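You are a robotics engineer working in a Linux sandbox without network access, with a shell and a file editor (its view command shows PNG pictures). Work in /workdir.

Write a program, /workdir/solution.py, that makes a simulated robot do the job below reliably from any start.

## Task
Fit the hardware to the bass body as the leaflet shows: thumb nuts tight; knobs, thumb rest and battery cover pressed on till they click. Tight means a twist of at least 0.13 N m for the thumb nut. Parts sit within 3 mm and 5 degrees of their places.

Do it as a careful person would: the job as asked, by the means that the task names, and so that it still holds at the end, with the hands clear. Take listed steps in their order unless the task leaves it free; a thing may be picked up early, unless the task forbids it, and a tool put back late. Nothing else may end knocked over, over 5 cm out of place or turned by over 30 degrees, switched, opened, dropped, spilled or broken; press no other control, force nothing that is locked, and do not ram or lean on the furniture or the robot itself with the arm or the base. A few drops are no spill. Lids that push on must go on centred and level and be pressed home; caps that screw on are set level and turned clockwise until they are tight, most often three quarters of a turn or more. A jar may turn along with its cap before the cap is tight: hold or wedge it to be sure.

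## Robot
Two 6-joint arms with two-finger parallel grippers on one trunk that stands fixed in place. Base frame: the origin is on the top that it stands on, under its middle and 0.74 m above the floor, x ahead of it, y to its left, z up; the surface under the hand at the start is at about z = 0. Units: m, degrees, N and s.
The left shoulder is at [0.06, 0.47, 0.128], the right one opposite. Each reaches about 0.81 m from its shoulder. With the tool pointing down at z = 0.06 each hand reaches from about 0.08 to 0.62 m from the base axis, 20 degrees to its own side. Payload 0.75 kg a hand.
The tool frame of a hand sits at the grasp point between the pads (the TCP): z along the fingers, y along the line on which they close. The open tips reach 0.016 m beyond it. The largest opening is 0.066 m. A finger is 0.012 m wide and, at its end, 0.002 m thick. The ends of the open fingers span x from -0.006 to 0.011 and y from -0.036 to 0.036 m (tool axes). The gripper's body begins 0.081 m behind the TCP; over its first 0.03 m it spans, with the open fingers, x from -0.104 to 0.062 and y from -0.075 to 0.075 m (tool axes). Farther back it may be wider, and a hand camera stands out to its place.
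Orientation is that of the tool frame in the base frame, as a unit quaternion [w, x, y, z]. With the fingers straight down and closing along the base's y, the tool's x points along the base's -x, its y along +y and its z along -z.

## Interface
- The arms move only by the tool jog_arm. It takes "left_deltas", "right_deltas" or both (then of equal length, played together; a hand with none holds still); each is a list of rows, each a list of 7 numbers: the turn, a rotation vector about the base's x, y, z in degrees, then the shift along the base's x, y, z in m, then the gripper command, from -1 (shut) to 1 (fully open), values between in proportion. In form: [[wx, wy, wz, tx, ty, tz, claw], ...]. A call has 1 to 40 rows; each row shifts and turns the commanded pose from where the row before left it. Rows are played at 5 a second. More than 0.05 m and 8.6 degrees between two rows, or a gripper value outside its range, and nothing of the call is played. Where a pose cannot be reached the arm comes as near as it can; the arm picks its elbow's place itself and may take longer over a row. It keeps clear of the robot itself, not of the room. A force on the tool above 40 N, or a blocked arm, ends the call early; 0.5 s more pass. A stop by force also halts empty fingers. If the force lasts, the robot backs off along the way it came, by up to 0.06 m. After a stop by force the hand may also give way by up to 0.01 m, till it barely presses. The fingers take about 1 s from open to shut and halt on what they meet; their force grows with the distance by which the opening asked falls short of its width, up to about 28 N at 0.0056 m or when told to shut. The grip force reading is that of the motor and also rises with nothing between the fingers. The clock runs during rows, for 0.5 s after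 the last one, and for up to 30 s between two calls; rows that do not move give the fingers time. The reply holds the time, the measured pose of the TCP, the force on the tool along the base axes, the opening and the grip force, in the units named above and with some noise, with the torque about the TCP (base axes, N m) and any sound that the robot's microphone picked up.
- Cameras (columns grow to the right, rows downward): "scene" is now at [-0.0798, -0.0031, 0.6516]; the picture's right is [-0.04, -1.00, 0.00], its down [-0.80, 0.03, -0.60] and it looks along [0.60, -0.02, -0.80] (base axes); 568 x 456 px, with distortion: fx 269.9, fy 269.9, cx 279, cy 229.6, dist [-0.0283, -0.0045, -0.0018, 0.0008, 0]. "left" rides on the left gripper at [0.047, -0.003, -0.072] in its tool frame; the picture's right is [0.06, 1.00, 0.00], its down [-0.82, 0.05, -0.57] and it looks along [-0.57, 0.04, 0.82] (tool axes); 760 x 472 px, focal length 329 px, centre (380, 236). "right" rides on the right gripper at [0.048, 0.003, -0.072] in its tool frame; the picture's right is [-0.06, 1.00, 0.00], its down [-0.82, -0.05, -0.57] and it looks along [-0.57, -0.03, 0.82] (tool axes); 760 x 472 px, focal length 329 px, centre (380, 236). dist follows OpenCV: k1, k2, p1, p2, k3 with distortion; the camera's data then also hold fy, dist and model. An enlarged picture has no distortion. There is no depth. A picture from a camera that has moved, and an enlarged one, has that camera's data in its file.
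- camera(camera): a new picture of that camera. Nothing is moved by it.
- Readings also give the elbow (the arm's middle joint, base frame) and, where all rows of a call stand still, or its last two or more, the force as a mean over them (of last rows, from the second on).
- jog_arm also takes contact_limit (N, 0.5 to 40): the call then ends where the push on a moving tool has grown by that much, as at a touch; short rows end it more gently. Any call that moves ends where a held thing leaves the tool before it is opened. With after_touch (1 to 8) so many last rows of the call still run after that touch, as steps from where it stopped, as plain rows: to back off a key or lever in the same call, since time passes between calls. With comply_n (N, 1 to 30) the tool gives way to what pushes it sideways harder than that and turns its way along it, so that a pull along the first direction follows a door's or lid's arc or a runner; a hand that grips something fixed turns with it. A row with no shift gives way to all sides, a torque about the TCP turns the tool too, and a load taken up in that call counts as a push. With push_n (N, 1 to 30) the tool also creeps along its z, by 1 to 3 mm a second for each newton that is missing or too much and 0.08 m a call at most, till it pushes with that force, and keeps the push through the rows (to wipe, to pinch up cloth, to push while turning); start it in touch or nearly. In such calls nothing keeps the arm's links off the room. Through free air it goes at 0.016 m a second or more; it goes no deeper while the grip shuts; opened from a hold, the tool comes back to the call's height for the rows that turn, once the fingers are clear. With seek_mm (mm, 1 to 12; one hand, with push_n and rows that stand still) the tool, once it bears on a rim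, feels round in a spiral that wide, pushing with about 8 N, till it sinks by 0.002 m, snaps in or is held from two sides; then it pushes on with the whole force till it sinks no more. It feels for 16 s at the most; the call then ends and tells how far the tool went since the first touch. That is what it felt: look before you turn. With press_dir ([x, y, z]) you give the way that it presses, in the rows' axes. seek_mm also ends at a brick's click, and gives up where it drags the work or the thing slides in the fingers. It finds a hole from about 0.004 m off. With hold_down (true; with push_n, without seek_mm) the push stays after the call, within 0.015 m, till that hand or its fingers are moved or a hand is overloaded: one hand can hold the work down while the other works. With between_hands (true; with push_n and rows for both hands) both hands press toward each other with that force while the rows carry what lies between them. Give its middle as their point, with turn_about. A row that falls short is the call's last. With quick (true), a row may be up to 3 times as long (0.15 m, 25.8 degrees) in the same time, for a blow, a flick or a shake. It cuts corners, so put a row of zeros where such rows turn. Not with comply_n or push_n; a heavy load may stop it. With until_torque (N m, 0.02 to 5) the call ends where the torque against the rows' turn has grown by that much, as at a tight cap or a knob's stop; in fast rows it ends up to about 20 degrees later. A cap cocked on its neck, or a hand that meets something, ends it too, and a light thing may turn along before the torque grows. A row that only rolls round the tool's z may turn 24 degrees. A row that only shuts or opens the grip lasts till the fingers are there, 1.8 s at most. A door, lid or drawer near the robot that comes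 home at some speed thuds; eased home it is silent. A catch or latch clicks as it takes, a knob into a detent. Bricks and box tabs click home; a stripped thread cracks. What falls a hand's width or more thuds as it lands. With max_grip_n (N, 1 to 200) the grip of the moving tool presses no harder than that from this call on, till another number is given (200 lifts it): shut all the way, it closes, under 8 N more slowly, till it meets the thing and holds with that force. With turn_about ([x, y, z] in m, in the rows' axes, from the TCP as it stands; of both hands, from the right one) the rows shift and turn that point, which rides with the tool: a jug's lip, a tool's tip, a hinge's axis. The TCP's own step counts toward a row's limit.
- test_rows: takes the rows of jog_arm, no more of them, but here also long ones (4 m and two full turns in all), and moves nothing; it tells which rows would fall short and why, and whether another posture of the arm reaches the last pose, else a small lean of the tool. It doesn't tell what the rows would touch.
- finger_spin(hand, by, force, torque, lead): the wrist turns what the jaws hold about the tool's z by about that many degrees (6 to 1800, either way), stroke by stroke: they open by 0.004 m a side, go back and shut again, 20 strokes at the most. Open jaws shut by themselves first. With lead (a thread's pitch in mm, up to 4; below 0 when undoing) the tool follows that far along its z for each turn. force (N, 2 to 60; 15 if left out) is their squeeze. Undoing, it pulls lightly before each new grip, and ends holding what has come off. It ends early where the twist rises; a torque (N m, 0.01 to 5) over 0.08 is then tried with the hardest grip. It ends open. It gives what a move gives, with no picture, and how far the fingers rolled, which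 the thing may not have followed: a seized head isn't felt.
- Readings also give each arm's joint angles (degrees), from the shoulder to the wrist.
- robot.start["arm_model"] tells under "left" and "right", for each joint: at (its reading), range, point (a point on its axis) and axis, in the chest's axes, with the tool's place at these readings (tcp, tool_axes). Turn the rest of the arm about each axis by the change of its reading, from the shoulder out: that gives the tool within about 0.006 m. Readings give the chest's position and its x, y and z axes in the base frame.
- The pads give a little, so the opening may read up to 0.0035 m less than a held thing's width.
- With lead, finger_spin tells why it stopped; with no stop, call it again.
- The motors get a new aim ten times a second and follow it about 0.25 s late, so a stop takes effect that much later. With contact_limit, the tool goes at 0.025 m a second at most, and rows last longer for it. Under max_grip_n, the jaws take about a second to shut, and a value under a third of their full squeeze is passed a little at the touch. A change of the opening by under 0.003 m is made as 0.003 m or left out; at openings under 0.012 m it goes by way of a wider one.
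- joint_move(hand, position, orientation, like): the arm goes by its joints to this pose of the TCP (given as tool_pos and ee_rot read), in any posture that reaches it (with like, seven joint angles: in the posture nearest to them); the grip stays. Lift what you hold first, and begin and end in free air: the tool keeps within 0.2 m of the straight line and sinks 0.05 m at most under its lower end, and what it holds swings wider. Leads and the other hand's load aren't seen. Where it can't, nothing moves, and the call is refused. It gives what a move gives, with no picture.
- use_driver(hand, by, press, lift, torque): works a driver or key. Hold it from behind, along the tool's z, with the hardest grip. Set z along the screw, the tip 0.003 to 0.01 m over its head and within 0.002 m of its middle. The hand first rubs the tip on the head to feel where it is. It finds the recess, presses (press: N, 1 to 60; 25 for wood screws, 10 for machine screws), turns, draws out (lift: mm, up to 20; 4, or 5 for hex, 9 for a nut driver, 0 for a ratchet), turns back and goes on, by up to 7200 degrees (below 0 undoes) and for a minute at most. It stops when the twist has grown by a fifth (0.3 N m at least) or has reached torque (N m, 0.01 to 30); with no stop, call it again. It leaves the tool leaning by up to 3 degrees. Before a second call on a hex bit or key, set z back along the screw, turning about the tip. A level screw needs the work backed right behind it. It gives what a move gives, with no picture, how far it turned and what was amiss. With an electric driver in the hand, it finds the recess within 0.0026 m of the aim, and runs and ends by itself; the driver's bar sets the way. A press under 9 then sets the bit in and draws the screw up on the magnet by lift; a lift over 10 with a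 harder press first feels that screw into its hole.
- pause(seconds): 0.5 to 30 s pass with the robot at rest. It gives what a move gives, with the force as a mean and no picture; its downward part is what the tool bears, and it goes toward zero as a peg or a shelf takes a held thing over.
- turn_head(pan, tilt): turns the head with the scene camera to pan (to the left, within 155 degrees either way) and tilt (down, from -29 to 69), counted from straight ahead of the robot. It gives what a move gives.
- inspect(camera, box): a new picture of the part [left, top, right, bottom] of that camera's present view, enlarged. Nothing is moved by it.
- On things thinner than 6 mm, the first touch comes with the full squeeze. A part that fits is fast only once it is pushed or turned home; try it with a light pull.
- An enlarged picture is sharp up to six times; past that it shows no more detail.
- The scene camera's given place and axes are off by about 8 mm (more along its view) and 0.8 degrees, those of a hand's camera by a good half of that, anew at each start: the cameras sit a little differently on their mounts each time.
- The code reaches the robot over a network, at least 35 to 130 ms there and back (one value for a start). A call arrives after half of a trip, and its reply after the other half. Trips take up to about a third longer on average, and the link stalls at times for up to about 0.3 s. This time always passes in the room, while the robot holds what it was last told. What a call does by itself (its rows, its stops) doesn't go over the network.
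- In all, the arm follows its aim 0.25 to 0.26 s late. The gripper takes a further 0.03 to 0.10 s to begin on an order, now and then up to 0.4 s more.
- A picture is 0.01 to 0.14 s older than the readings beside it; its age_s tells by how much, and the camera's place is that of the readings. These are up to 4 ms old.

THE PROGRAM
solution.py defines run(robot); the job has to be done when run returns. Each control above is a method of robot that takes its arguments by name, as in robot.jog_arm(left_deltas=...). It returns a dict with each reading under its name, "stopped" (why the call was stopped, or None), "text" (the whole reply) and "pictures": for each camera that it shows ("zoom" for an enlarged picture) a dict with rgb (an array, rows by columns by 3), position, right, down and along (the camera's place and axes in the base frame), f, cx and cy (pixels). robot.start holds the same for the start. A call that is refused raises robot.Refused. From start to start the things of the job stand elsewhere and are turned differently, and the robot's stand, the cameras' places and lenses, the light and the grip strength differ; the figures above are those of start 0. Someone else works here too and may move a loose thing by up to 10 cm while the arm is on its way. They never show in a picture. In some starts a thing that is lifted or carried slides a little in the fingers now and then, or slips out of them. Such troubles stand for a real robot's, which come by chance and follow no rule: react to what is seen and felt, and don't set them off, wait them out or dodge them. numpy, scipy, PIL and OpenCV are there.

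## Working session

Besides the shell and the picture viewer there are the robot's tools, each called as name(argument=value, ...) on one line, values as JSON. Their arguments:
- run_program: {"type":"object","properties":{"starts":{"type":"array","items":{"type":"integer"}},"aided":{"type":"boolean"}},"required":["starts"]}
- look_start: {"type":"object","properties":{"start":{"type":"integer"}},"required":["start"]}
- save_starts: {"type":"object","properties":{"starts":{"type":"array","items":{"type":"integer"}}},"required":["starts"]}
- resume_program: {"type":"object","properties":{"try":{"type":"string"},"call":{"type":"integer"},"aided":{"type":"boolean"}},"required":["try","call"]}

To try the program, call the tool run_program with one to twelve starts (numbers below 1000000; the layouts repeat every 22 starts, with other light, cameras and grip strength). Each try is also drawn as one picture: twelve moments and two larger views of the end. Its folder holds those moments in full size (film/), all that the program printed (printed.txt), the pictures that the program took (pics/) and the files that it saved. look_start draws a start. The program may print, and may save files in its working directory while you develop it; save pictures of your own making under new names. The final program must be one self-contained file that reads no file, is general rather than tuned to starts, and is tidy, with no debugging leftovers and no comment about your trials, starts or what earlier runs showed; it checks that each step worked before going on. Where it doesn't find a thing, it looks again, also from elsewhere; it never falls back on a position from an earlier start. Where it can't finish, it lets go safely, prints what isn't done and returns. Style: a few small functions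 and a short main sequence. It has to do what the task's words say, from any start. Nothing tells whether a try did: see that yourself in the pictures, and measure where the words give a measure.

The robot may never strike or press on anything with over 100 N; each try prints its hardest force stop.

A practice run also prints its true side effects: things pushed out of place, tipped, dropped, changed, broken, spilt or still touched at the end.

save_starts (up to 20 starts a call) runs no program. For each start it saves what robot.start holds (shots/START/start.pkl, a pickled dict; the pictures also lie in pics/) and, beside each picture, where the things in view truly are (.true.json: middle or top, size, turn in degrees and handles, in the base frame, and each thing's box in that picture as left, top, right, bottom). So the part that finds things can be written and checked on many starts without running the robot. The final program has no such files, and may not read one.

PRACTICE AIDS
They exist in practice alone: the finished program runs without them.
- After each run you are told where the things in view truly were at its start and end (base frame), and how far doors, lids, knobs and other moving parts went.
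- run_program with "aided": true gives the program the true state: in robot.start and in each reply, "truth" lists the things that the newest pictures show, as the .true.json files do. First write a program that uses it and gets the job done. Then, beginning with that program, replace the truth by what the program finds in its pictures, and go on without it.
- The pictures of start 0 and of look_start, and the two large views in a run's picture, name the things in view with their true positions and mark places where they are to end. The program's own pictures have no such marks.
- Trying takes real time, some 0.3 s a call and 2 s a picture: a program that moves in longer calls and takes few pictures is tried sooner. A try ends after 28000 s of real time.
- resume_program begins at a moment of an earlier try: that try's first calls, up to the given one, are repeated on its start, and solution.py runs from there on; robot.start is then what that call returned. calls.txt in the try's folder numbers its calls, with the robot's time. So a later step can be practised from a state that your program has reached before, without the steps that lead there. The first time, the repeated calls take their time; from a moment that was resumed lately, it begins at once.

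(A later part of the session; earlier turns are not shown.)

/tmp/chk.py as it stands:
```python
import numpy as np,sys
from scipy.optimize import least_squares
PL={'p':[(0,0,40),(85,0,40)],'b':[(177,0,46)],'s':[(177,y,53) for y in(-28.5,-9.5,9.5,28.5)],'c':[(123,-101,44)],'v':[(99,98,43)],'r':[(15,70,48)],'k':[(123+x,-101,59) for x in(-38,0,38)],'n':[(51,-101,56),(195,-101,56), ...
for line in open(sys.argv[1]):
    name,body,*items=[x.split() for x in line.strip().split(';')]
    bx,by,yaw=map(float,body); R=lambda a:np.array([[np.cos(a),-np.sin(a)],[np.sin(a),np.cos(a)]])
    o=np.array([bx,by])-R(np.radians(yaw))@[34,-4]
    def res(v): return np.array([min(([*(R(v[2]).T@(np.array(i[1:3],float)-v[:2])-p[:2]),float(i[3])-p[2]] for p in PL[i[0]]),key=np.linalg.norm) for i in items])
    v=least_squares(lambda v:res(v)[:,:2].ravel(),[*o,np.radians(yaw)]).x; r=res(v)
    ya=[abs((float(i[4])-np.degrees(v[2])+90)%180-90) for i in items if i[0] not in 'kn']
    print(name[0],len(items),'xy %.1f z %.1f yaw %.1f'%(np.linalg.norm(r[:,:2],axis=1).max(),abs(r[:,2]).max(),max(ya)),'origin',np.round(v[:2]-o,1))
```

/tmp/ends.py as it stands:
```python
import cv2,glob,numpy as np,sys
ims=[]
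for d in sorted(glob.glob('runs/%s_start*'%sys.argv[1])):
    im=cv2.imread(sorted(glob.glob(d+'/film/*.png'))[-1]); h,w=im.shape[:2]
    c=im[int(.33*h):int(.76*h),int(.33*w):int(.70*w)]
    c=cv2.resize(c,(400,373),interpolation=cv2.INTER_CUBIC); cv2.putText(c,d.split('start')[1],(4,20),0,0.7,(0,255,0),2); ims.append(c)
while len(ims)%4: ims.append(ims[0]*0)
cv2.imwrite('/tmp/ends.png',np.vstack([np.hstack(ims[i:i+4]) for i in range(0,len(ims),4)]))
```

run_program(starts=[89,90,91,94,76,83,84,64,88,115,97,101])

```text
start 89: the program ran to its end; ended at 1900 s after 947 calls; force stops 0; side effects: none; picture: runs/038_start89/film.png
truly, at the start (base frame, m): bass body middle [0.366, 0.002, 0.028], turned -89.0 degrees; pickup middle [0.624, 0.341, 0.014], turned 6.0 degrees; pickup middle [0.363, 0.336, 0.014], turned -56.0 degrees; preamp module middle [0.58, 0.24, 0.009], turned -145.0 degrees; block battery middle [0.505, 0.456, 0.009], turned 172.0 degrees; bridge plate middle [0.604, -0.36, 0.006], turned 147.0 degrees; saddle middle [0.365, -0.412, 0.009], turned 41.0 degrees; saddle middle [0.309, -0.305, 0.009], turned 69.0 degrees; saddle middle [0.188, -0.193, 0.009], turned -34.0 degrees; saddle middle [0.452, -0.401, 0.009], turned 17.0 degrees; control plate middle [0.119, -0.276, 0.016], turned 102.0 degrees; battery cover middle [0.525, 0.321, 0.006], turned -94.0 degrees; thumb rest middle [0.11, 0.159, 0.008], turned -83.0 degrees; dome knob middle [0.326, 0.264, 0.009], turned 96.0 degrees; dome knob middle [0.176, 0.188, 0.009], turned 100.0 degrees; dome knob middle [0.346, 0.441, 0.009], turned -2.0 degrees
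truly, at the end (base frame, m): bass body middle [0.364, -0.001, 0.028], turned -89.0 degrees; pickup middle [0.369, -0.051, 0.04], turned -90.0 degrees; pickup middle [0.368, 0.033, 0.04], turned -90.0 degrees; block battery middle [0.467, -0.065, 0.027], turned -89.0 degrees; bridge plate middle [0.37, -0.143, 0.046], turned -89.0 degrees; saddle middle [0.398, -0.143, 0.053], turned 91.0 degrees; saddle middle [0.36, -0.143, 0.053], turned 91.0 degrees; saddle middle [0.341, -0.144, 0.053], turned -89.0 degrees; saddle middle [0.38, -0.143, 0.053], turned 91.0 degrees; control plate middle [0.268, -0.091, 0.044], turned 91.0 degrees; battery cover middle [0.467, -0.065, 0.043], turned -90.0 degrees; thumb rest middle [0.438, 0.019, 0.048], turned -89.0 degrees; dome knob middle [0.268, -0.091, 0.059], turned 81.0 degrees; dome knob middle [0.268, -0.053, 0.059], turned -43.0 degrees; dome knob middle [0.269, -0.129, 0.059], turned -29.0 degrees; thumb nut middle [0.428, -0.143, 0.053], turned -71.0 degrees
The thumb nut is tight at 0.23 N m.
The thumb nut is tight at 0.27 N m.
The thumb nut is tight at 0.24 N m.
The thumb nut is tight at 0.27 N m.
The knob has clicked.
The knob has clicked.
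The knob has clicked.
The thumb rest has clicked.
The battery cover has clicked.
All parts are fitted.

start 90: the program ran to its end; ended at 1760 s after 876 calls; force stops 0; side effects: none; picture: runs/038_start90/film.png
truly, at the start (base frame, m): bass body middle [0.376, 0.029, 0.028], turned -90.0 degrees; pickup middle [0.195, 0.386, 0.014], turned 178.0 degrees; pickup middle [0.31, 0.308, 0.014], turned -78.0 degrees; preamp module middle [0.458, 0.28, 0.009], turned 36.0 degrees; block battery middle [0.611, 0.506, 0.009], turned -157.0 degrees; bridge plate middle [0.436, -0.221, 0.006], turned -89.0 degrees; saddle middle [0.56, -0.386, 0.009], turned 39.0 degrees; saddle middle [0.252, -0.371, 0.009], turned -148.0 degrees; saddle middle [0.198, -0.231, 0.009], turned -126.0 degrees; saddle middle [0.25, -0.482, 0.009], turned 161.0 degrees; control plate middle [0.317, -0.33, 0.016], turned -88.0 degrees; battery cover middle [0.312, 0.518, 0.006], turned -149.0 degrees; thumb rest middle [0.096, 0.22, 0.008], turned -85.0 degrees; dome knob middle [0.578, 0.376, 0.009], turned -140.0 degrees; dome knob middle [0.425, 0.37, 0.009], turned 90.0 degrees; dome knob middle [0.478, 0.482, 0.009], turned 98.0 degrees
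truly, at the end (base frame, m): bass body middle [0.376, 0.027, 0.028], turned -90.0 degrees; pickup middle [0.38, -0.023, 0.04], turned 90.0 degrees; pickup middle [0.38, 0.061, 0.04], turned -90.0 degrees; bridge plate middle [0.381, -0.116, 0.046], turned -90.0 degrees; saddle middle [0.39, -0.115, 0.053], turned 90.0 degrees; saddle middle [0.371, -0.115, 0.053], turned -90.0 degrees; saddle middle [0.353, -0.116, 0.053], turned -90.0 degrees; saddle middle [0.409, -0.116, 0.053], turned 90.0 degrees; control plate middle [0.28, -0.062, 0.044], turned -90.0 degrees; battery cover middle [0.478, -0.037, 0.043], turned 90.0 degrees; thumb rest middle [0.45, 0.046, 0.048], turned -90.0 degrees; dome knob middle [0.28, -0.062, 0.059], turned 67.0 degrees; dome knob middle [0.28, -0.024, 0.059], turned 2.0 degrees; dome knob middle [0.28, -0.1, 0.059], turned 79.0 degrees; thumb nut middle [0.323, -0.116, 0.053], turned -105.0 degrees; thumb nut middle [0.28, -0.135, 0.056], turned -44.0 degrees
Trying again with the battery: the battery is not where it was
The thumb nut is tight at 0.24 N m.
The thumb nut is tight at 0.23 N m.
The thumb nut is tight at 0.24 N m.
The thumb nut is tight at 0.24 N m.
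The knob has clicked.
The knob has clicked.
The knob has clicked.
The thumb rest has clicked.
The battery cover has clicked.
All parts are fitted.

start 91: the program ran to its end; ended at 2129 s after 1053 calls; force stops 0; side effects: none; picture: runs/038_start91/film.png
truly, at the start (base frame, m): bass body middle [0.358, 0.005, 0.028], turned -89.0 degrees; pickup middle [0.406, 0.311, 0.014], turned -18.0 degrees; pickup middle [0.212, 0.35, 0.014], turned -7.0 degrees; preamp module middle [0.512, 0.273, 0.009], turned -79.0 degrees; block battery middle [0.284, 0.275, 0.009], turned 43.0 degrees; bridge plate middle [0.213, -0.446, 0.006], turned 124.0 degrees; saddle middle [0.381, -0.528, 0.009], turned -157.0 degrees; saddle middle [0.471, -0.376, 0.009], turned 9.0 degrees; saddle middle [0.446, -0.242, 0.009], turned -120.0 degrees; saddle middle [0.475, -0.324, 0.009], turned -150.0 degrees; control plate middle [0.081, -0.177, 0.016], turned 32.0 degrees; battery cover middle [0.361, 0.464, 0.006], turned -153.0 degrees; thumb rest middle [0.107, -0.022, 0.008], turned -44.0 degrees; dome knob middle [0.332, 0.361, 0.009], turned 134.0 degrees; dome knob middle [0.283, 0.34, 0.009], turned 124.0 degrees; dome knob middle [0.605, 0.224, 0.009], turned -112.0 degrees
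truly, at the end (base frame, m): bass body middle [0.353, -0.002, 0.028], turned -89.0 degrees; pickup middle [0.357, 0.032, 0.04], turned 91.0 degrees; pickup middle [0.358, -0.052, 0.04], turned -89.0 degrees; bridge plate middle [0.36, -0.144, 0.046], turned 91.0 degrees; saddle middle [0.388, -0.144, 0.053], turned 91.0 degrees; saddle middle [0.369, -0.144, 0.053], turned -89.0 degrees; saddle middle [0.331, -0.144, 0.053], turned -89.0 degrees; saddle middle [0.35, -0.144, 0.053], turned -89.0 degrees; control plate middle [0.257, -0.092, 0.044], turned 91.0 degrees; battery cover middle [0.456, -0.065, 0.043], turned 91.0 degrees; thumb rest middle [0.427, 0.018, 0.048], turned 90.0 degrees; dome knob middle [0.257, -0.092, 0.059], turned 76.0 degrees; dome knob middle [0.257, -0.054, 0.059], turned -28.0 degrees; dome knob middle [0.258, -0.13, 0.059], turned 126.0 degrees; thumb nut middle [0.301, -0.146, 0.053], turned -62.0 degrees; thumb nut middle [0.258, -0.164, 0.056], turned 37.0 degrees
The thumb nut is tight at 0.25 N m.
The thumb nut is tight at 0.25 N m.
The thumb nut is tight at 0.29 N m.
The thumb nut is tight at 0.22 N m.
The knob has clicked.
The knob has clicked.
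The knob has clicked.
The thumb rest has clicked.
The battery cover has clicked.
All parts are fitted.

start 94: the program ran to its end; ended at 2162 s after 1055 calls; force stops 1, the hardest at 45 N; side effects: none; picture: runs/038_start94/film.png
truly, at the start (base frame, m): bass body middle [0.277, 0.001, 0.028], turned -88.0 degrees; pickup middle [0.431, 0.407, 0.014], turned 9.0 degrees; pickup middle [0.33, 0.469, 0.014], turned -111.0 degrees; preamp module middle [0.481, 0.213, 0.009], turned 53.0 degrees; block battery middle [0.236, 0.37, 0.009], turned 180.0 degrees; bridge plate middle [0.229, -0.282, 0.006], turned 73.0 degrees; saddle middle [0.567, -0.333, 0.009], turned -169.0 degrees; saddle middle [0.111, -0.316, 0.009], turned 3.0 degrees; saddle middle [0.588, -0.413, 0.009], turned -94.0 degrees; saddle middle [0.467, -0.443, 0.009], turned 129.0 degrees; control plate middle [0.199, -0.435, 0.016], turned 108.0 degrees; battery cover middle [0.562, 0.284, 0.006], turned 172.0 degrees; thumb rest middle [0.161, 0.245, 0.008], turned 174.0 degrees; dome knob middle [0.447, 0.315, 0.009], turned 134.0 degrees; dome knob middle [0.606, 0.234, 0.009], turned 111.0 degrees; dome knob middle [0.155, 0.316, 0.009], turned -54.0 degrees
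truly, at the end (base frame, m): bass body middle [0.275, -0.001, 0.028], turned -88.0 degrees; pickup middle [0.279, 0.032, 0.04], turned 92.0 degrees; pickup middle [0.282, -0.053, 0.04], turned -88.0 degrees; bridge plate middle [0.284, -0.144, 0.046], turned 92.0 degrees; saddle middle [0.275, -0.144, 0.053], turned 92.0 degrees; saddle middle [0.256, -0.144, 0.053], turned -88.0 degrees; saddle middle [0.313, -0.143, 0.053], turned -88.0 degrees; saddle middle [0.294, -0.143, 0.053], turned 92.0 degrees; control plate middle [0.182, -0.094, 0.044], turned -88.0 degrees; battery cover middle [0.38, -0.063, 0.043], turned -89.0 degrees; thumb rest middle [0.349, 0.02, 0.048], turned 92.0 degrees; dome knob middle [0.182, -0.094, 0.059], turned 47.0 degrees; dome knob middle [0.183, -0.132, 0.059], turned 55.0 degrees; dome knob middle [0.181, -0.056, 0.059], turned -53.0 degrees; thumb nut middle [0.226, -0.146, 0.053], turned -72.0 degrees; thumb nut middle [0.179, -0.022, 0.056], turned -95.0 degrees
Trying again with the preamp: the preamp is not where it was
The thumb nut is tight at 0.25 N m.
The thumb nut is tight at 0.27 N m.
The thumb nut is tight at 0.23 N m.
The thumb nut is tight at 0.26 N m.
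Trying again with the saddle: stopped in row 20 (right hand): the force on the tool passed its limit at 45 N (the readings are from after the stop); the commanded pose is now the measured one
The knob has clicked.
The knob has clicked.
The knob has clicked.
The thumb rest has clicked.
The battery cover has clicked.
All parts are fitted.

start 76: the program ran to its end; ended at 1828 s after 911 calls; force stops 0; side effects: none; picture: runs/038_start76/film.png
truly, at the start (base frame, m): bass body middle [0.356, 0.032, 0.028], turned -88.0 degrees; pickup middle [0.361, 0.332, 0.014], turned -172.0 degrees; pickup middle [0.141, 0.288, 0.014], turned 77.0 degrees; preamp module middle [0.439, 0.537, 0.009], turned 89.0 degrees; block battery middle [0.312, 0.448, 0.009], turned -20.0 degrees; bridge plate middle [0.114, -0.181, 0.006], turned 136.0 degrees; saddle middle [0.449, -0.358, 0.009], turned 172.0 degrees; saddle middle [0.424, -0.489, 0.009], turned 168.0 degrees; saddle middle [0.228, -0.216, 0.009], turned 167.0 degrees; saddle middle [0.313, -0.328, 0.009], turned 72.0 degrees; control plate middle [0.24, -0.431, 0.016], turned 99.0 degrees; battery cover middle [0.665, 0.314, 0.006], turned -62.0 degrees; thumb rest middle [0.498, 0.35, 0.008], turned -158.0 degrees; dome knob middle [0.503, 0.439, 0.009], turned -41.0 degrees; dome knob middle [0.24, 0.321, 0.009], turned -159.0 degrees; dome knob middle [0.526, 0.272, 0.009], turned 49.0 degrees
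truly, at the end (base frame, m): bass body middle [0.35, 0.025, 0.028], turned -89.0 degrees; pickup middle [0.354, 0.059, 0.04], turned -89.0 degrees; pickup middle [0.355, -0.026, 0.04], turned 91.0 degrees; bridge plate middle [0.357, -0.118, 0.046], turned 91.0 degrees; saddle middle [0.366, -0.117, 0.053], turned 91.0 degrees; saddle middle [0.385, -0.118, 0.053], turned 91.0 degrees; saddle middle [0.328, -0.118, 0.053], turned -89.0 degrees; saddle middle [0.347, -0.118, 0.053], turned 91.0 degrees; control plate middle [0.255, -0.066, 0.044], turned 91.0 degrees; battery cover middle [0.453, -0.039, 0.043], turned -89.0 degrees; thumb rest middle [0.424, 0.045, 0.048], turned 91.0 degrees; dome knob middle [0.256, -0.104, 0.059], turned -64.0 degrees; dome knob middle [0.255, -0.028, 0.059], turned 112.0 degrees; dome knob middle [0.255, -0.066, 0.059], turned -9.0 degrees; thumb nut middle [0.254, 0.006, 0.056], turned 140.0 degrees; thumb nut middle [0.298, -0.119, 0.053], turned -160.0 degrees
The thumb nut is tight at 0.23 N m.
The thumb nut is tight at 0.22 N m.
The thumb nut is tight at 0.26 N m.
The thumb nut is tight at 0.26 N m.
The knob has clicked.
The knob has clicked.
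The knob has clicked.
The thumb rest has clicked.
The battery cover has clicked.
All parts are fitted.

start 83: the program ran to its end; ended at 2184 s after 1043 calls; force stops 0; side effects: none; picture: runs/038_start83/film.png
truly, at the start (base frame, m): bass body middle [0.327, -0.011, 0.028], turned -82.0 degrees; pickup middle [0.357, 0.291, 0.014], turned 83.0 degrees; pickup middle [0.401, 0.38, 0.014], turned 91.0 degrees; preamp module middle [0.576, 0.333, 0.009], turned -16.0 degrees; block battery middle [0.11, 0.237, 0.009], turned -17.0 degrees; bridge plate middle [0.383, -0.316, 0.006], turned -96.0 degrees; saddle middle [0.274, -0.514, 0.009], turned 167.0 degrees; saddle middle [0.374, -0.458, 0.009], turned -114.0 degrees; saddle middle [0.448, -0.505, 0.009], turned -70.0 degrees; saddle middle [0.211, -0.421, 0.009], turned 84.0 degrees; control plate middle [0.263, -0.379, 0.016], turned -92.0 degrees; battery cover middle [0.243, 0.269, 0.006], turned -179.0 degrees; thumb rest middle [0.185, 0.423, 0.008], turned 74.0 degrees; dome knob middle [0.268, 0.348, 0.009], turned 164.0 degrees; dome knob middle [0.514, 0.242, 0.009], turned 68.0 degrees; dome knob middle [0.687, 0.257, 0.009], turned 123.0 degrees
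truly, at the end (base frame, m): bass body middle [0.324, -0.014, 0.028], turned -81.0 degrees; pickup middle [0.324, 0.02, 0.04], turned 99.0 degrees; pickup middle [0.337, -0.063, 0.04], turned -81.0 degrees; block battery middle [0.436, -0.062, 0.027], turned -81.0 degrees; bridge plate middle [0.35, -0.155, 0.046], turned -82.0 degrees; saddle middle [0.379, -0.15, 0.053], turned 98.0 degrees; saddle middle [0.341, -0.156, 0.053], turned -82.0 degrees; saddle middle [0.359, -0.153, 0.053], turned -82.0 degrees; saddle middle [0.322, -0.158, 0.053], turned 98.0 degrees; control plate middle [0.242, -0.117, 0.044], turned -81.0 degrees; battery cover middle [0.435, -0.063, 0.043], turned -82.0 degrees; thumb rest middle [0.395, 0.016, 0.048], turned -82.0 degrees; dome knob middle [0.242, -0.117, 0.059], turned -38.0 degrees; dome knob middle [0.237, -0.079, 0.059], turned -10.0 degrees; dome knob middle [0.248, -0.154, 0.059], turned -48.0 degrees; thumb nut middle [0.231, -0.045, 0.056], turned -90.0 degrees
The thumb nut is tight at 0.24 N m.
The thumb nut is tight at 0.26 N m.
The thumb nut is tight at 0.24 N m.
The thumb nut is tight at 0.27 N m.
The knob has clicked.
The knob has clicked.
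The knob has clicked.
The thumb rest has clicked.
The battery cover has clicked.
All parts are fitted.

start 84: the program ran to its end; ended at 2444 s after 1264 calls; force stops 0; side effects: none; picture: runs/038_start84/film.png
truly, at the start (base frame, m): bass body middle [0.384, -0.03, 0.028], turned -89.0 degrees; pickup middle [0.267, 0.304, 0.014], turned -87.0 degrees; pickup middle [0.252, 0.427, 0.014], turned 67.0 degrees; preamp module middle [0.183, 0.155, 0.009], turned 58.0 degrees; block battery middle [0.366, 0.337, 0.009], turned 8.0 degrees; bridge plate middle [0.381, -0.349, 0.006], turned -145.0 degrees; saddle middle [0.498, -0.322, 0.009], turned 142.0 degrees; saddle middle [0.367, -0.575, 0.009], turned 146.0 degrees; saddle middle [0.571, -0.301, 0.009], turned 51.0 degrees; saddle middle [0.108, -0.262, 0.009], turned 70.0 degrees; control plate middle [0.249, -0.349, 0.016], turned -99.0 degrees; battery cover middle [0.505, 0.444, 0.006], turned -131.0 degrees; thumb rest middle [0.461, 0.296, 0.008], turned 97.0 degrees; dome knob middle [0.428, 0.401, 0.009], turned -76.0 degrees; dome knob middle [0.651, 0.197, 0.009], turned -46.0 degrees; dome knob middle [0.542, 0.227, 0.009], turned -110.0 degrees
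truly, at the end (base frame, m): bass body middle [0.381, -0.033, 0.028], turned -89.0 degrees; pickup middle [0.386, 0.0, 0.04], turned -89.0 degrees; pickup middle [0.386, -0.083, 0.04], turned -89.0 degrees; block battery middle [0.485, -0.096, 0.027], turned -88.0 degrees; bridge plate middle [0.388, -0.176, 0.046], turned -89.0 degrees; saddle middle [0.359, -0.176, 0.053], turned 91.0 degrees; saddle middle [0.416, -0.175, 0.053], turned 91.0 degrees; saddle middle [0.379, -0.176, 0.053], turned 91.0 degrees; saddle middle [0.398, -0.175, 0.053], turned -89.0 degrees; control plate middle [0.287, -0.124, 0.044], turned -89.0 degrees; battery cover middle [0.485, -0.096, 0.043], turned 91.0 degrees; thumb rest middle [0.455, -0.013, 0.048], turned 91.0 degrees; dome knob middle [0.287, -0.162, 0.059], turned 48.0 degrees; dome knob middle [0.287, -0.124, 0.059], turned 6.0 degrees; dome knob middle [0.286, -0.086, 0.059], turned -137.0 degrees; thumb nut middle [0.287, -0.196, 0.056], turned -148.0 degrees
Trying again with the battery: stopped in row 6 (right hand): the held thing left the tool; the commanded pose is now the measured one
Trying again with the pickup: stopped in row 8 (left hand): the held thing left the tool; the commanded pose is now the measured one
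Trying again with the pickup: stopped in row 10 (left hand): the held thing left the tool; the commanded pose is now the measured one
Trying again with the pickup: the pickup lies otherwise than was thought
Trying again with the thumb nut: stopped in row 2 (right hand): the held thing left the tool; the commanded pose is now the measured one
The thumb nut is tight at 0.24 N m.
The thumb nut is tight at 0.28 N m.
The thumb nut is tight at 0.28 N m.
The thumb nut is tight at 0.27 N m.
Trying again with the saddle: the saddle is not where it was
Trying again with the saddle: stopped in row 6 (right hand): the held thing left the tool; the commanded pose is now the measured one
Trying again with the saddle: stopped in row 6 (right hand): the held thing left the tool; the commanded pose is now the measured one
Trying again with the saddle: stopped in row 5 (right hand): the held thing left the tool; the commanded pose is now the measured one
The knob has clicked.
Trying again with the knob: stopped in row 7 (right hand): the held thing left the tool; the commanded pose is now the measured one
The knob has clicked.
The knob has clicked.
The thumb rest has clicked.
The battery cover has clicked.
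All parts are fitted.

start 64: the program ran to its end; ended at 1843 s after 964 calls; force stops 0; side effects: none; picture: runs/038_start64/film.png
truly, at the start (base frame, m): bass body middle [0.286, -0.004, 0.028], turned 176.0 degrees; pickup middle [0.446, 0.464, 0.014], turned 59.0 degrees; pickup middle [0.241, 0.223, 0.014], turned 68.0 degrees; preamp module middle [0.351, 0.195, 0.009], turned 39.0 degrees; block battery middle [0.196, 0.34, 0.009], turned -163.0 degrees; bridge plate middle [0.133, -0.298, 0.006], turned 110.0 degrees; saddle middle [0.481, -0.336, 0.009], turned -25.0 degrees; saddle middle [0.262, -0.249, 0.009], turned 80.0 degrees; saddle middle [0.285, -0.348, 0.009], turned 106.0 degrees; saddle middle [0.522, -0.532, 0.009], turned 55.0 degrees; control plate middle [0.305, -0.548, 0.016], turned -14.0 degrees; battery cover middle [0.695, 0.299, 0.006], turned -71.0 degrees; thumb rest middle [0.67, 0.215, 0.008], turned -156.0 degrees; dome knob middle [0.511, 0.237, 0.009], turned 32.0 degrees; dome knob middle [0.353, 0.392, 0.009], turned 74.0 degrees; dome knob middle [0.254, 0.402, 0.009], turned -53.0 degrees
truly, at the end (base frame, m): bass body middle [0.283, -0.004, 0.028], turned 177.0 degrees; pickup middle [0.233, -0.006, 0.04], turned -3.0 degrees; pickup middle [0.317, -0.01, 0.04], turned -3.0 degrees; bridge plate middle [0.14, -0.001, 0.046], turned 177.0 degrees; saddle middle [0.139, -0.01, 0.053], turned -3.0 degrees; saddle middle [0.141, 0.028, 0.053], turned -3.0 degrees; saddle middle [0.14, 0.009, 0.053], turned 177.0 degrees; saddle middle [0.138, -0.029, 0.053], turned 178.0 degrees; control plate middle [0.2, 0.097, 0.044], turned 177.0 degrees; battery cover middle [0.213, -0.102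, 0.043], turned 177.0 degrees; thumb rest middle [0.298, -0.079, 0.048], turned -3.0 degrees; dome knob middle [0.162, 0.1, 0.059], turned -87.0 degrees; dome knob middle [0.2, 0.097, 0.059], turned -80.0 degrees; dome knob middle [0.238, 0.095, 0.059], turned 154.0 degrees; thumb nut middle [0.137, -0.058, 0.053], turned -38.0 degrees; thumb nut middle [0.143, 0.058, 0.053], turned 25.0 degrees
Trying again with the pickup: stopped in row 13 (left hand): the held thing left the tool; the commanded pose is now the measured one
The thumb nut is tight at 0.24 N m.
The thumb nut is tight at 0.27 N m.
The thumb nut is tight at 0.24 N m.
The thumb nut is tight at 0.23 N m.
Trying again with the saddle: stopped in row 7 (right hand): the held thing left the tool; the commanded pose is now the measured one
The knob has clicked.
The knob has clicked.
The knob has clicked.
The thumb rest has clicked.
The battery cover has clicked.
All parts are fitted.

start 88: the program ran to its end; ended at 2173 s after 1099 calls; force stops 0; side effects: none; picture: runs/038_start88/film.png
truly, at the start (base frame, m): bass body middle [0.379, 0.004, 0.028], turned -90.0 degrees; pickup middle [0.262, 0.397, 0.014], turned -105.0 degrees; pickup middle [0.397, 0.438, 0.014], turned 21.0 degrees; preamp module middle [0.596, 0.35, 0.009], turned -68.0 degrees; block battery middle [0.571, 0.476, 0.009], turned -88.0 degrees; bridge plate middle [0.384, -0.313, 0.006], turned -78.0 degrees; saddle middle [0.358, -0.389, 0.009], turned -141.0 degrees; saddle middle [0.319, -0.449, 0.009], turned -68.0 degrees; saddle middle [0.492, -0.273, 0.009], turned 152.0 degrees; saddle middle [0.319, -0.553, 0.009], turned 113.0 degrees; control plate middle [0.103, -0.216, 0.016],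 turned -54.0 degrees; battery cover middle [0.664, 0.175, 0.006], turned 88.0 degrees; thumb rest middle [0.292, 0.265, 0.008], turned -115.0 degrees; dome knob middle [0.159, 0.257, 0.009], turned 24.0 degrees; dome knob middle [0.34, 0.247, 0.009], turned -77.0 degrees; dome knob middle [0.655, 0.408, 0.009], turned 101.0 degrees
truly, at the end (base frame, m): bass body middle [0.376, 0.002, 0.028], turned -90.0 degrees; pickup middle [0.381, 0.036, 0.04], turned -90.0 degrees; pickup middle [0.38, -0.049, 0.04], turned -90.0 degrees; block battery middle [0.479, -0.063, 0.027], turned -90.0 degrees; bridge plate middle [0.381, -0.14, 0.046], turned -90.0 degrees; saddle middle [0.371, -0.14, 0.053], turned -90.0 degrees; saddle middle [0.39, -0.14, 0.053], turned -90.0 degrees; saddle middle [0.352, -0.14, 0.053], turned 90.0 degrees; saddle middle [0.409, -0.14, 0.053], turned -90.0 degrees; control plate middle [0.279, -0.087, 0.044], turned -90.0 degrees; battery cover middle [0.479, -0.063, 0.043], turned 89.0 degrees; thumb rest middle [0.451, 0.021, 0.048], turned -90.0 degrees; dome knob middle [0.279, -0.087, 0.059], turned -157.0 degrees; dome knob middle [0.279, -0.049, 0.059], turned 135.0 degrees; dome knob middle [0.279, -0.125, 0.059], turned -172.0 degrees; thumb nut middle [0.279, -0.159, 0.056], turned 176.0 degrees
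Trying again with the battery: the battery is not where it was
The thumb nut is tight at 0.24 N m.
The thumb nut is tight at 0.25 N m.
The thumb nut is tight at 0.26 N m.
The thumb nut is tight at 0.23 N m.
Trying again with the saddle: stopped in row 7 (right hand): the held thing left the tool; the commanded pose is now the measured one
Trying again with the saddle: stopped in row 9 (right hand): the held thing left the tool; the commanded pose is now the measured one
Trying again with the saddle: stopped in row 6 (right hand): the held thing left the tool; the commanded pose is now the measured one
The knob has clicked.
The knob has clicked.
The knob has clicked.
The thumb rest has clicked.
The battery cover has clicked.
All parts are fitted.

start 115: the program ran to its end; ended at 2132 s after 1035 calls; force stops 0; side effects: none; picture: runs/038_start115/film.png
truly, at the start (base frame, m): bass body middle [0.367, -0.018, 0.028], turned -87.0 degrees; pickup middle [0.278, 0.248, 0.014], turned -113.0 degrees; pickup middle [0.293, 0.352, 0.014], turned -114.0 degrees; preamp module middle [0.393, 0.45, 0.009], turned 139.0 degrees; block battery middle [0.275, 0.471, 0.009], turned -85.0 degrees; bridge plate middle [0.518, -0.444, 0.006], turned 127.0 degrees; saddle middle [0.156, -0.119, 0.009], turned 79.0 degrees; saddle middle [0.402, -0.499, 0.009], turned -166.0 degrees; saddle middle [0.671, -0.334, 0.009], turned 45.0 degrees; saddle middle [0.325, -0.408, 0.009], turned 43.0 degrees; control plate middle [0.255, -0.527, 0.016], turned -114.0 degrees; battery cover middle [0.495, 0.359, 0.006], turned 148.0 degrees; thumb rest middle [0.425, 0.266, 0.008], turned 6.0 degrees; dome knob middle [0.079, 0.151, 0.009], turned 62.0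 degrees; dome knob middle [0.543, 0.241, 0.009], turned -141.0 degrees; dome knob middle [0.374, 0.225, 0.009], turned -97.0 degrees
truly, at the end (base frame, m): bass body middle [0.364, -0.021, 0.028], turned -88.0 degrees; pickup middle [0.368, 0.013, 0.04], turned -88.0 degrees; pickup middle [0.37, -0.071, 0.04], turned 92.0 degrees; bridge plate middle [0.374, -0.163, 0.046], turned 92.0 degrees; saddle middle [0.346, -0.164, 0.053], turned 92.0 degrees; saddle middle [0.403, -0.162, 0.053], turned 92.0 degrees; saddle middle [0.383, -0.162, 0.053], turned -88.0 degrees; saddle middle [0.365, -0.163, 0.053], turned 92.0 degrees; control plate middle [0.271, -0.113, 0.044], turned -88.0 degrees; battery cover middle [0.469, -0.082, 0.043], turned 92.0 degrees; thumb rest middle [0.438, 0.001, 0.048], turned -88.0 degrees; dome knob middle [0.27, -0.075, 0.059], turned 49.0 degrees; dome knob middle [0.272, -0.151, 0.059], turned -78.0 degrees; dome knob middle [0.271, -0.113, 0.059], turned -26.0 degrees; thumb nut middle [0.268, -0.041, 0.056], turned 73.0 degrees; thumb nut middle [0.432, -0.162, 0.053], turned 125.0 degrees
Trying again with the pickup: stopped in row 5 (left hand): the held thing left the tool; the commanded pose is now the measured one
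The thumb nut is tight at 0.22 N m.
The thumb nut is tight at 0.24 N m.
The thumb nut is tight at 0.24 N m.
The thumb nut is tight at 0.26 N m.
The knob has clicked.
Trying again with the knob: the knob is not where it was
The knob has clicked.
The knob has clicked.
The thumb rest has clicked.
The battery cover has clicked.
All parts are fitted.

start 97: the program ran to its end; ended at 2095 s after 1020 calls; force stops 0; side effects: none; picture: runs/038_start97/film.png
truly, at the start (base frame, m): bass body middle [0.325, 0.047, 0.028], turned -89.0 degrees; pickup middle [0.343, 0.385, 0.014], turned -8.0 degrees; pickup middle [0.066, 0.27, 0.014], turned -56.0 degrees; preamp module middle [0.58, 0.269, 0.009], turned 172.0 degrees; block battery middle [0.474, 0.332, 0.009], turned 18.0 degrees; bridge plate middle [0.346, -0.235, 0.006], turned -91.0 degrees; saddle middle [0.077, -0.15, 0.009], turned -2.0 degrees; saddle middle [0.213, -0.255, 0.009], turned -21.0 degrees; saddle middle [0.264, -0.348, 0.009], turned -3.0 degrees; saddle middle [0.505, -0.248, 0.009], turned 146.0 degrees; control plate middle [0.098, -0.317, 0.016], turned -146.0 degrees; battery cover middle [0.48, 0.4, 0.006], turned -19.0 degrees; thumb rest middle [0.332, 0.491, 0.008], turned -30.0 degrees; dome knob middle [0.247, 0.387, 0.009], turned -24.0 degrees; dome knob middle [0.405, 0.528, 0.009], turned -110.0 degrees; dome knob middle [0.234, 0.517, 0.009], turned 164.0 degrees
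truly, at the end (base frame, m): bass body middle [0.323, 0.045, 0.028], turned -89.0 degrees; pickup middle [0.328, 0.079, 0.04], turned 91.0 degrees; pickup middle [0.329, -0.006, 0.04], turned 91.0 degrees; bridge plate middle [0.331, -0.097, 0.046], turned -89.0 degrees; saddle middle [0.36, -0.097, 0.053], turned -88.0 degrees; saddle middle [0.303, -0.097, 0.053], turned -89.0 degrees; saddle middle [0.341, -0.097, 0.053], turned -89.0 degrees; saddle middle [0.322, -0.097, 0.053], turned -88.0 degrees; control plate middle [0.229, -0.046, 0.044], turned 91.0 degrees; battery cover middle [0.427, -0.018, 0.043], turned -89.0 degrees; thumb rest middle [0.397, 0.066, 0.048], turned -89.0 degrees; dome knob middle [0.228, -0.008, 0.059], turned -113.0 degrees; dome knob middle [0.23, -0.084, 0.059], turned -168.0 degrees; dome knob middle [0.229, -0.046, 0.059], turned 76.0 degrees; thumb nut middle [0.273, -0.099, 0.053], turned 127.0 degrees; thumb nut middle [0.23, -0.118, 0.056], turned -73.0 degrees
Trying again with the thumb nut: stopped in row 7 (right hand): the held thing left the tool; the commanded pose is now the measured one
The thumb nut is tight at 0.22 N m.
The thumb nut is tight at 0.23 N m.
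The thumb nut is tight at 0.25 N m.
The thumb nut is tight at 0.27 N m.
The knob has clicked.
The knob has clicked.
The knob has clicked.
The thumb rest has clicked.
The battery cover has clicked.
All parts are fitted.

start 101: the program ran to its end; ended at 2231 s after 1062 calls; force stops 0; side effects: none; picture: runs/038_start101/film.png
truly, at the start (base frame, m): bass body middle [0.344, 0.041, 0.028], turned -91.0 degrees; pickup middle [0.217, 0.33, 0.014], turned -135.0 degrees; pickup middle [0.232, 0.44, 0.014], turned 74.0 degrees; preamp module middle [0.373, 0.387, 0.009], turned -167.0 degrees; block battery middle [0.664, 0.47, 0.009], turned 133.0 degrees; bridge plate middle [0.41, -0.258, 0.006], turned 173.0 degrees; saddle middle [0.475, -0.25, 0.009], turned -63.0 degrees; saddle middle [0.579, -0.404, 0.009], turned 178.0 degrees; saddle middle [0.388, -0.386, 0.009], turned -115.0 degrees; saddle middle [0.508, -0.325, 0.009], turned 76.0 degrees; control plate middle [0.292, -0.314, 0.016], turned -86.0 degrees; battery cover middle [0.578, 0.292, 0.006], turned -24.0 degrees; thumb rest middle [0.359, 0.321, 0.008], turned -25.0 degrees; dome knob middle [0.43, 0.294, 0.009], turned 153.0 degrees; dome knob middle [0.484, 0.414, 0.009], turned 154.0 degrees; dome knob middle [0.347, 0.498, 0.009], turned 40.0 degrees
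truly, at the end (base frame, m): bass body middle [0.34, 0.04, 0.028], turned -93.0 degrees; pickup middle [0.347, 0.073, 0.04], turned -93.0 degrees; pickup middle [0.343, -0.011, 0.04], turned 87.0 degrees; block battery middle [0.439, -0.03, 0.027], turned -93.0 degrees; bridge plate middle [0.337, -0.103, 0.046], turned 87.0 degrees; saddle middle [0.309, -0.102, 0.053], turned 87.0 degrees; saddle middle [0.366, -0.105, 0.053], turned 87.0 degrees; saddle middle [0.347, -0.103, 0.053], turned -93.0 degrees; saddle middle [0.328, -0.102, 0.053], turned 87.0 degrees; control plate middle [0.24, -0.043, 0.044], turned -93.0 degrees; battery cover middle [0.439, -0.03, 0.043], turned 87.0 degrees; thumb rest middle [0.416, 0.055, 0.048], turned -93.0 degrees; dome knob middle [0.242, -0.005, 0.059], turned 50.0 degrees; dome knob middle [0.24, -0.043, 0.059], turned 54.0 degrees; dome knob middle [0.238, -0.081, 0.059], turned -27.0 degrees; thumb nut middle [0.395, -0.106, 0.053], turned -78.0 degrees
The thumb nut is tight at 0.23 N m.
Trying again with the thumb nut: the thumb nut is not where it was
The thumb nut is tight at 0.23 N m.
The thumb nut is tight at 0.22 N m.
The thumb nut is tight at 0.23 N m.
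The knob has clicked.
The knob has clicked.
The knob has clicked.
The thumb rest has clicked.
The battery cover has clicked.
All parts are fitted.
```

```bash
cd /workdir; python3 /tmp/ends.py 038
cat > /tmp/e038.txt <<'E'
89;364 -1 -89;p 369 -51 40 -90;p 368 33 40 -90;t 467 -65 27 -89;b 370 -143 46 -89;s 398 -143 53 91;s 360 -143 53 91;s 341 -144 53 -89;s 380 -143 53 91;c 268 -91 44 91;v 467 -65 43 -90;r 438 19 48 -89;k 268 -91 59;k 268 -53 59;k 269 -129 59;n 428 -143 53
90;376 27 -90;p 380 -23 40 90;p 380 61 40 -90;b 381 -116 46 -90;s 390 -115 53 90;s 371 -115 53 -90;s 353 -116 53 -90;s 409 -116 53 90;c 280 -62 44 -90;v 478 -37 43 90;r 450 46 48 -90;k 280 -62 59;k 280 -24 59;k 280 -100 59;n 323 -116 53;n 280 -135 56
91;353 -2 -89;p 357 32 40 91;p 358 -52 40 -89;b 360 -144 46 91;s 388 -144 53 91;s 369 -144 53 -89;s 331 -144 53 -89;s 350 -144 53 -89;c 257 -92 44 91;v 456 -65 43 91;r 427 18 48 90;k 257 -92 59;k 257 -54 59;k 258 -130 59;n 301 -146 53;n 258 -164 56
94;275 -1 -88;p 279 32 40 92;p 282 -53 40 -88;b 284 -144 46 92;s 275 -144 53 92;s 256 -144 53 -88;s 313 -143 53 -88;s 294 -143 53 92;c 182 -94 44 -88;v 380 -63 43 -89;r 349 20 48 92;k 182 -94 59;k 183 -132 59;k 181 -56 59;n 226 -146 53;n 179 -22 56
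76;350 25 -89;p 354 59 40 -89;p 355 -26 40 91;b 357 -118 46 91;s 366 -117 53 91;s 385 -118 53 91;s 328 -118 53 -89;s 347 -118 53 91;c 255 -66 44 91;v 453 -39 43 -89;r 424 45 48 91;k 256 -104 59;k 255 -28 59;k 255 -66 59;n 254 6 56;n 298 -119 53
83;324 -14 -81;p 324 20 40 99;p 337 -63 40 -81;t 436 -62 27 -81;b 350 -155 46 -82;s 379 -150 53 98;s 341 -156 53 -82;s 359 -153 53 -82;s 322 -158 53 98;c 242 -117 44 -81;v 435 -63 43 -82;r 395 16 48 -82;k 242 -117 59;k 237 -79 59;k 248 -154 59;n 231 -45 56
84;381 -33 -89;p 386 0 40 -89;p 386 -83 40 -89;t 485 -96 27 -88;b 388 -176 46 -89;s 359 -176 53 91;s 416 -175 53 91;s 379 -176 53 91;s 398 -175 53 -89;c 287 -124 44 -89;v 485 -96 43 91;r 455 -13 48 91;k 287 -162 59;k 287 -124 59;k 286 -86 59;n 287 -196 56
64;283 -4 177;p 233 -6 40 -3;p 317 -10 40 -3;b 140 -1 46 177;s 139 -10 53 -3;s 141 28 53 -3;s 140 9 53 177;s 138 -29 53 178;c 200 97 44 177;v 213 -102 43 177;r 298 -79 48 -3;k 162 100 59;k 200 97 59;k 238 95 59;n 137 -58 53;n 143 58 53
88;376 2 -90;p 381 36 40 -90;p 380 -49 40 -90;t 479 -63 27 -90;b 381 -140 46 -90;s 371 -140 53 -90;s 390 -140 53 -90;s 352 -140 53 90;s 409 -140 53 -90;c 279 -87 44 -90;v 479 -63 43 89;r 451 21 48 -90;k 279 -87 59;k 279 -49 59;k 279 -125 59;n 279 -159 56
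115;364 -21 -88;p 368 13 40 -88;p 370 -71 40 92;b 374 -163 46 92;s 346 -164 53 92;s 403 -162 53 92;s 383 -162 53 -88;s 365 -163 53 92;c 271 -113 44 -88;v 469 -82 43 92;r 438 1 48 -88;k 270 -75 59;k 272 -151 59;k 271 -113 59;n 268 -41 56;n 432 -162 53
97;323 45 -89;p 328 79 40 91;p 329 -6 40 91;b 331 -97 46 -89;s 360 -97 53 -88;s 303 -97 53 -89;s 341 -97 53 -89;s 322 -97 53 -88;c 229 -46 44 91;v 427 -18 43 -89;r 397 66 48 -89;k 228 -8 59;k 230 -84 59;k 229 -46 59;n 273 -99 53;n 230 -118 56
101;340 40 -93;p 347 73 40 -93;p 343 -11 40 87;t 439 -30 27 -93;b 337 -103 46 87;s 309 -102 53 87;s 366 -105 53 87;s 347 -103 53 -93;s 328 -102 53 87;c 240 -43 44 -93;v 439 -30 43 87;r 416 55 48 -93;k 242 -5 59;k 240 -43 59;k 238 -81 59;n 395 -106 53
E
python3 /tmp/chk.py /tmp/e038.txt
cmp solution.py /tmp/solution_037.py && cmp solution.py runs/038_start89/solution.py && cmp solution.py runs/037_start78/solution.py && echo same
echo; grep -nE "open\(|pickle|truth|note\(|snap\(|checkpoint|harness|sys\.path|imread|np\.load" solution.py; grep -nE "^(import|from) " solution.py; grep -niE "#.*(trial|start [0-9]|earlier run|seed)" solution.py
echo slips; grep -lE "left the tool" runs/03[78]_start*/printed.txt | wc -l; grep -hE "left the tool" runs/03[78]_start*/printed.txt | wc -l; echo retries; grep -l "Trying again" runs/03[78]_start*/printed.txt | wc -l
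```

```text
89 15 xy 0.8 z 0.5 yaw 0.6 origin [0.5 0.3]
90 15 xy 0.8 z 0.0 yaw 0.3 origin [0.  0.3]
91 15 xy 0.9 z 0.0 yaw 0.8 origin [0.3 0.5]
94 15 xy 1.2 z 0.0 yaw 0.9 origin [ 0.8 -0.4]
76 15 xy 1.0 z 0.0 yaw 0.1 origin [ 0.5 -0.2]
83 15 xy 0.9 z 0.5 yaw 0.7 origin [0.9 0.2]
84 15 xy 1.4 z 0.5 yaw 1.0 origin [ 0.7 -0. ]
64 15 xy 1.1 z 0.0 yaw 1.2 origin [ 0.1 -0.5]
88 15 xy 0.9 z 0.5 yaw 1.0 origin [0.5 0.3]
115 15 xy 1.0 z 0.0 yaw 0.1 origin [0.8 0.5]
97 15 xy 1.2 z 0.0 yaw 0.7 origin [0.8 0.4]
101 15 xy 0.9 z 0.5 yaw 0.2 origin [1.5 0.2]
same

950:        """The least angle that is left to a joint's limit, as commanded or in truth."""
5:from contextlib import suppress
6:from dataclasses import dataclass, field, replace
7:from itertools import product
9:import cv2
10:import numpy as np
11:from scipy import ndimage, optimize
12:from scipy.spatial.transform import Rotation
slips
7
19
retries
17
```

View /tmp/ends.png

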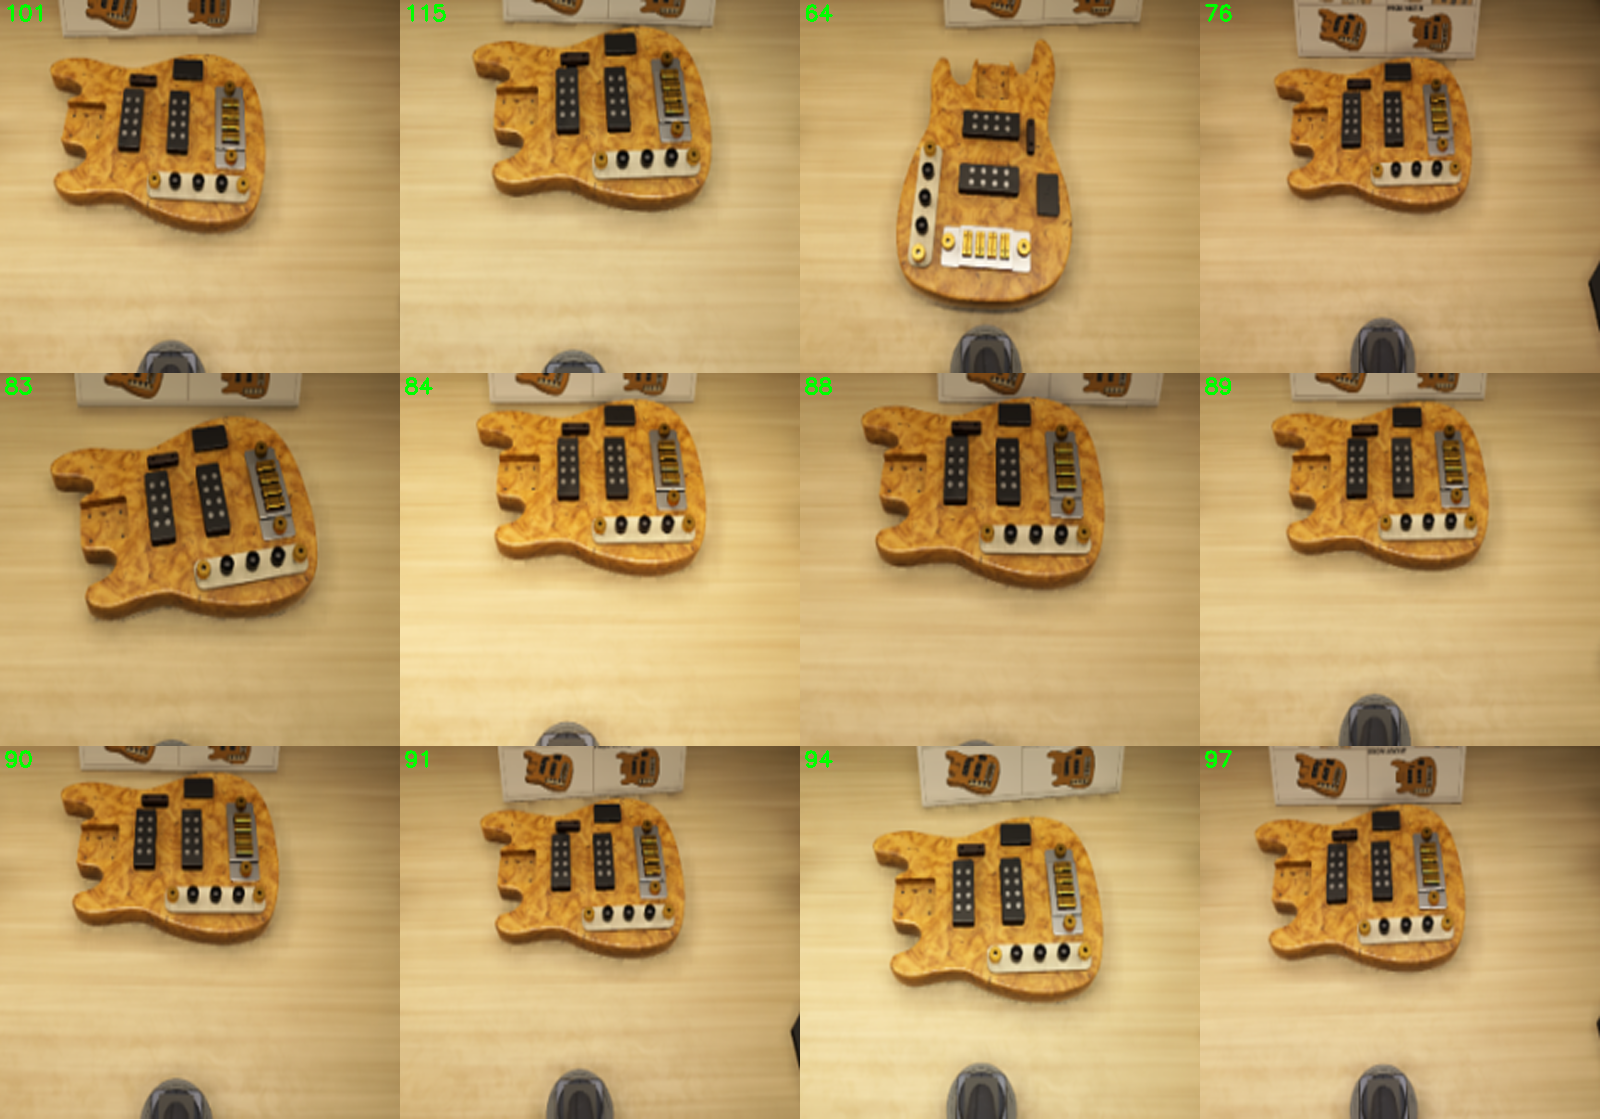

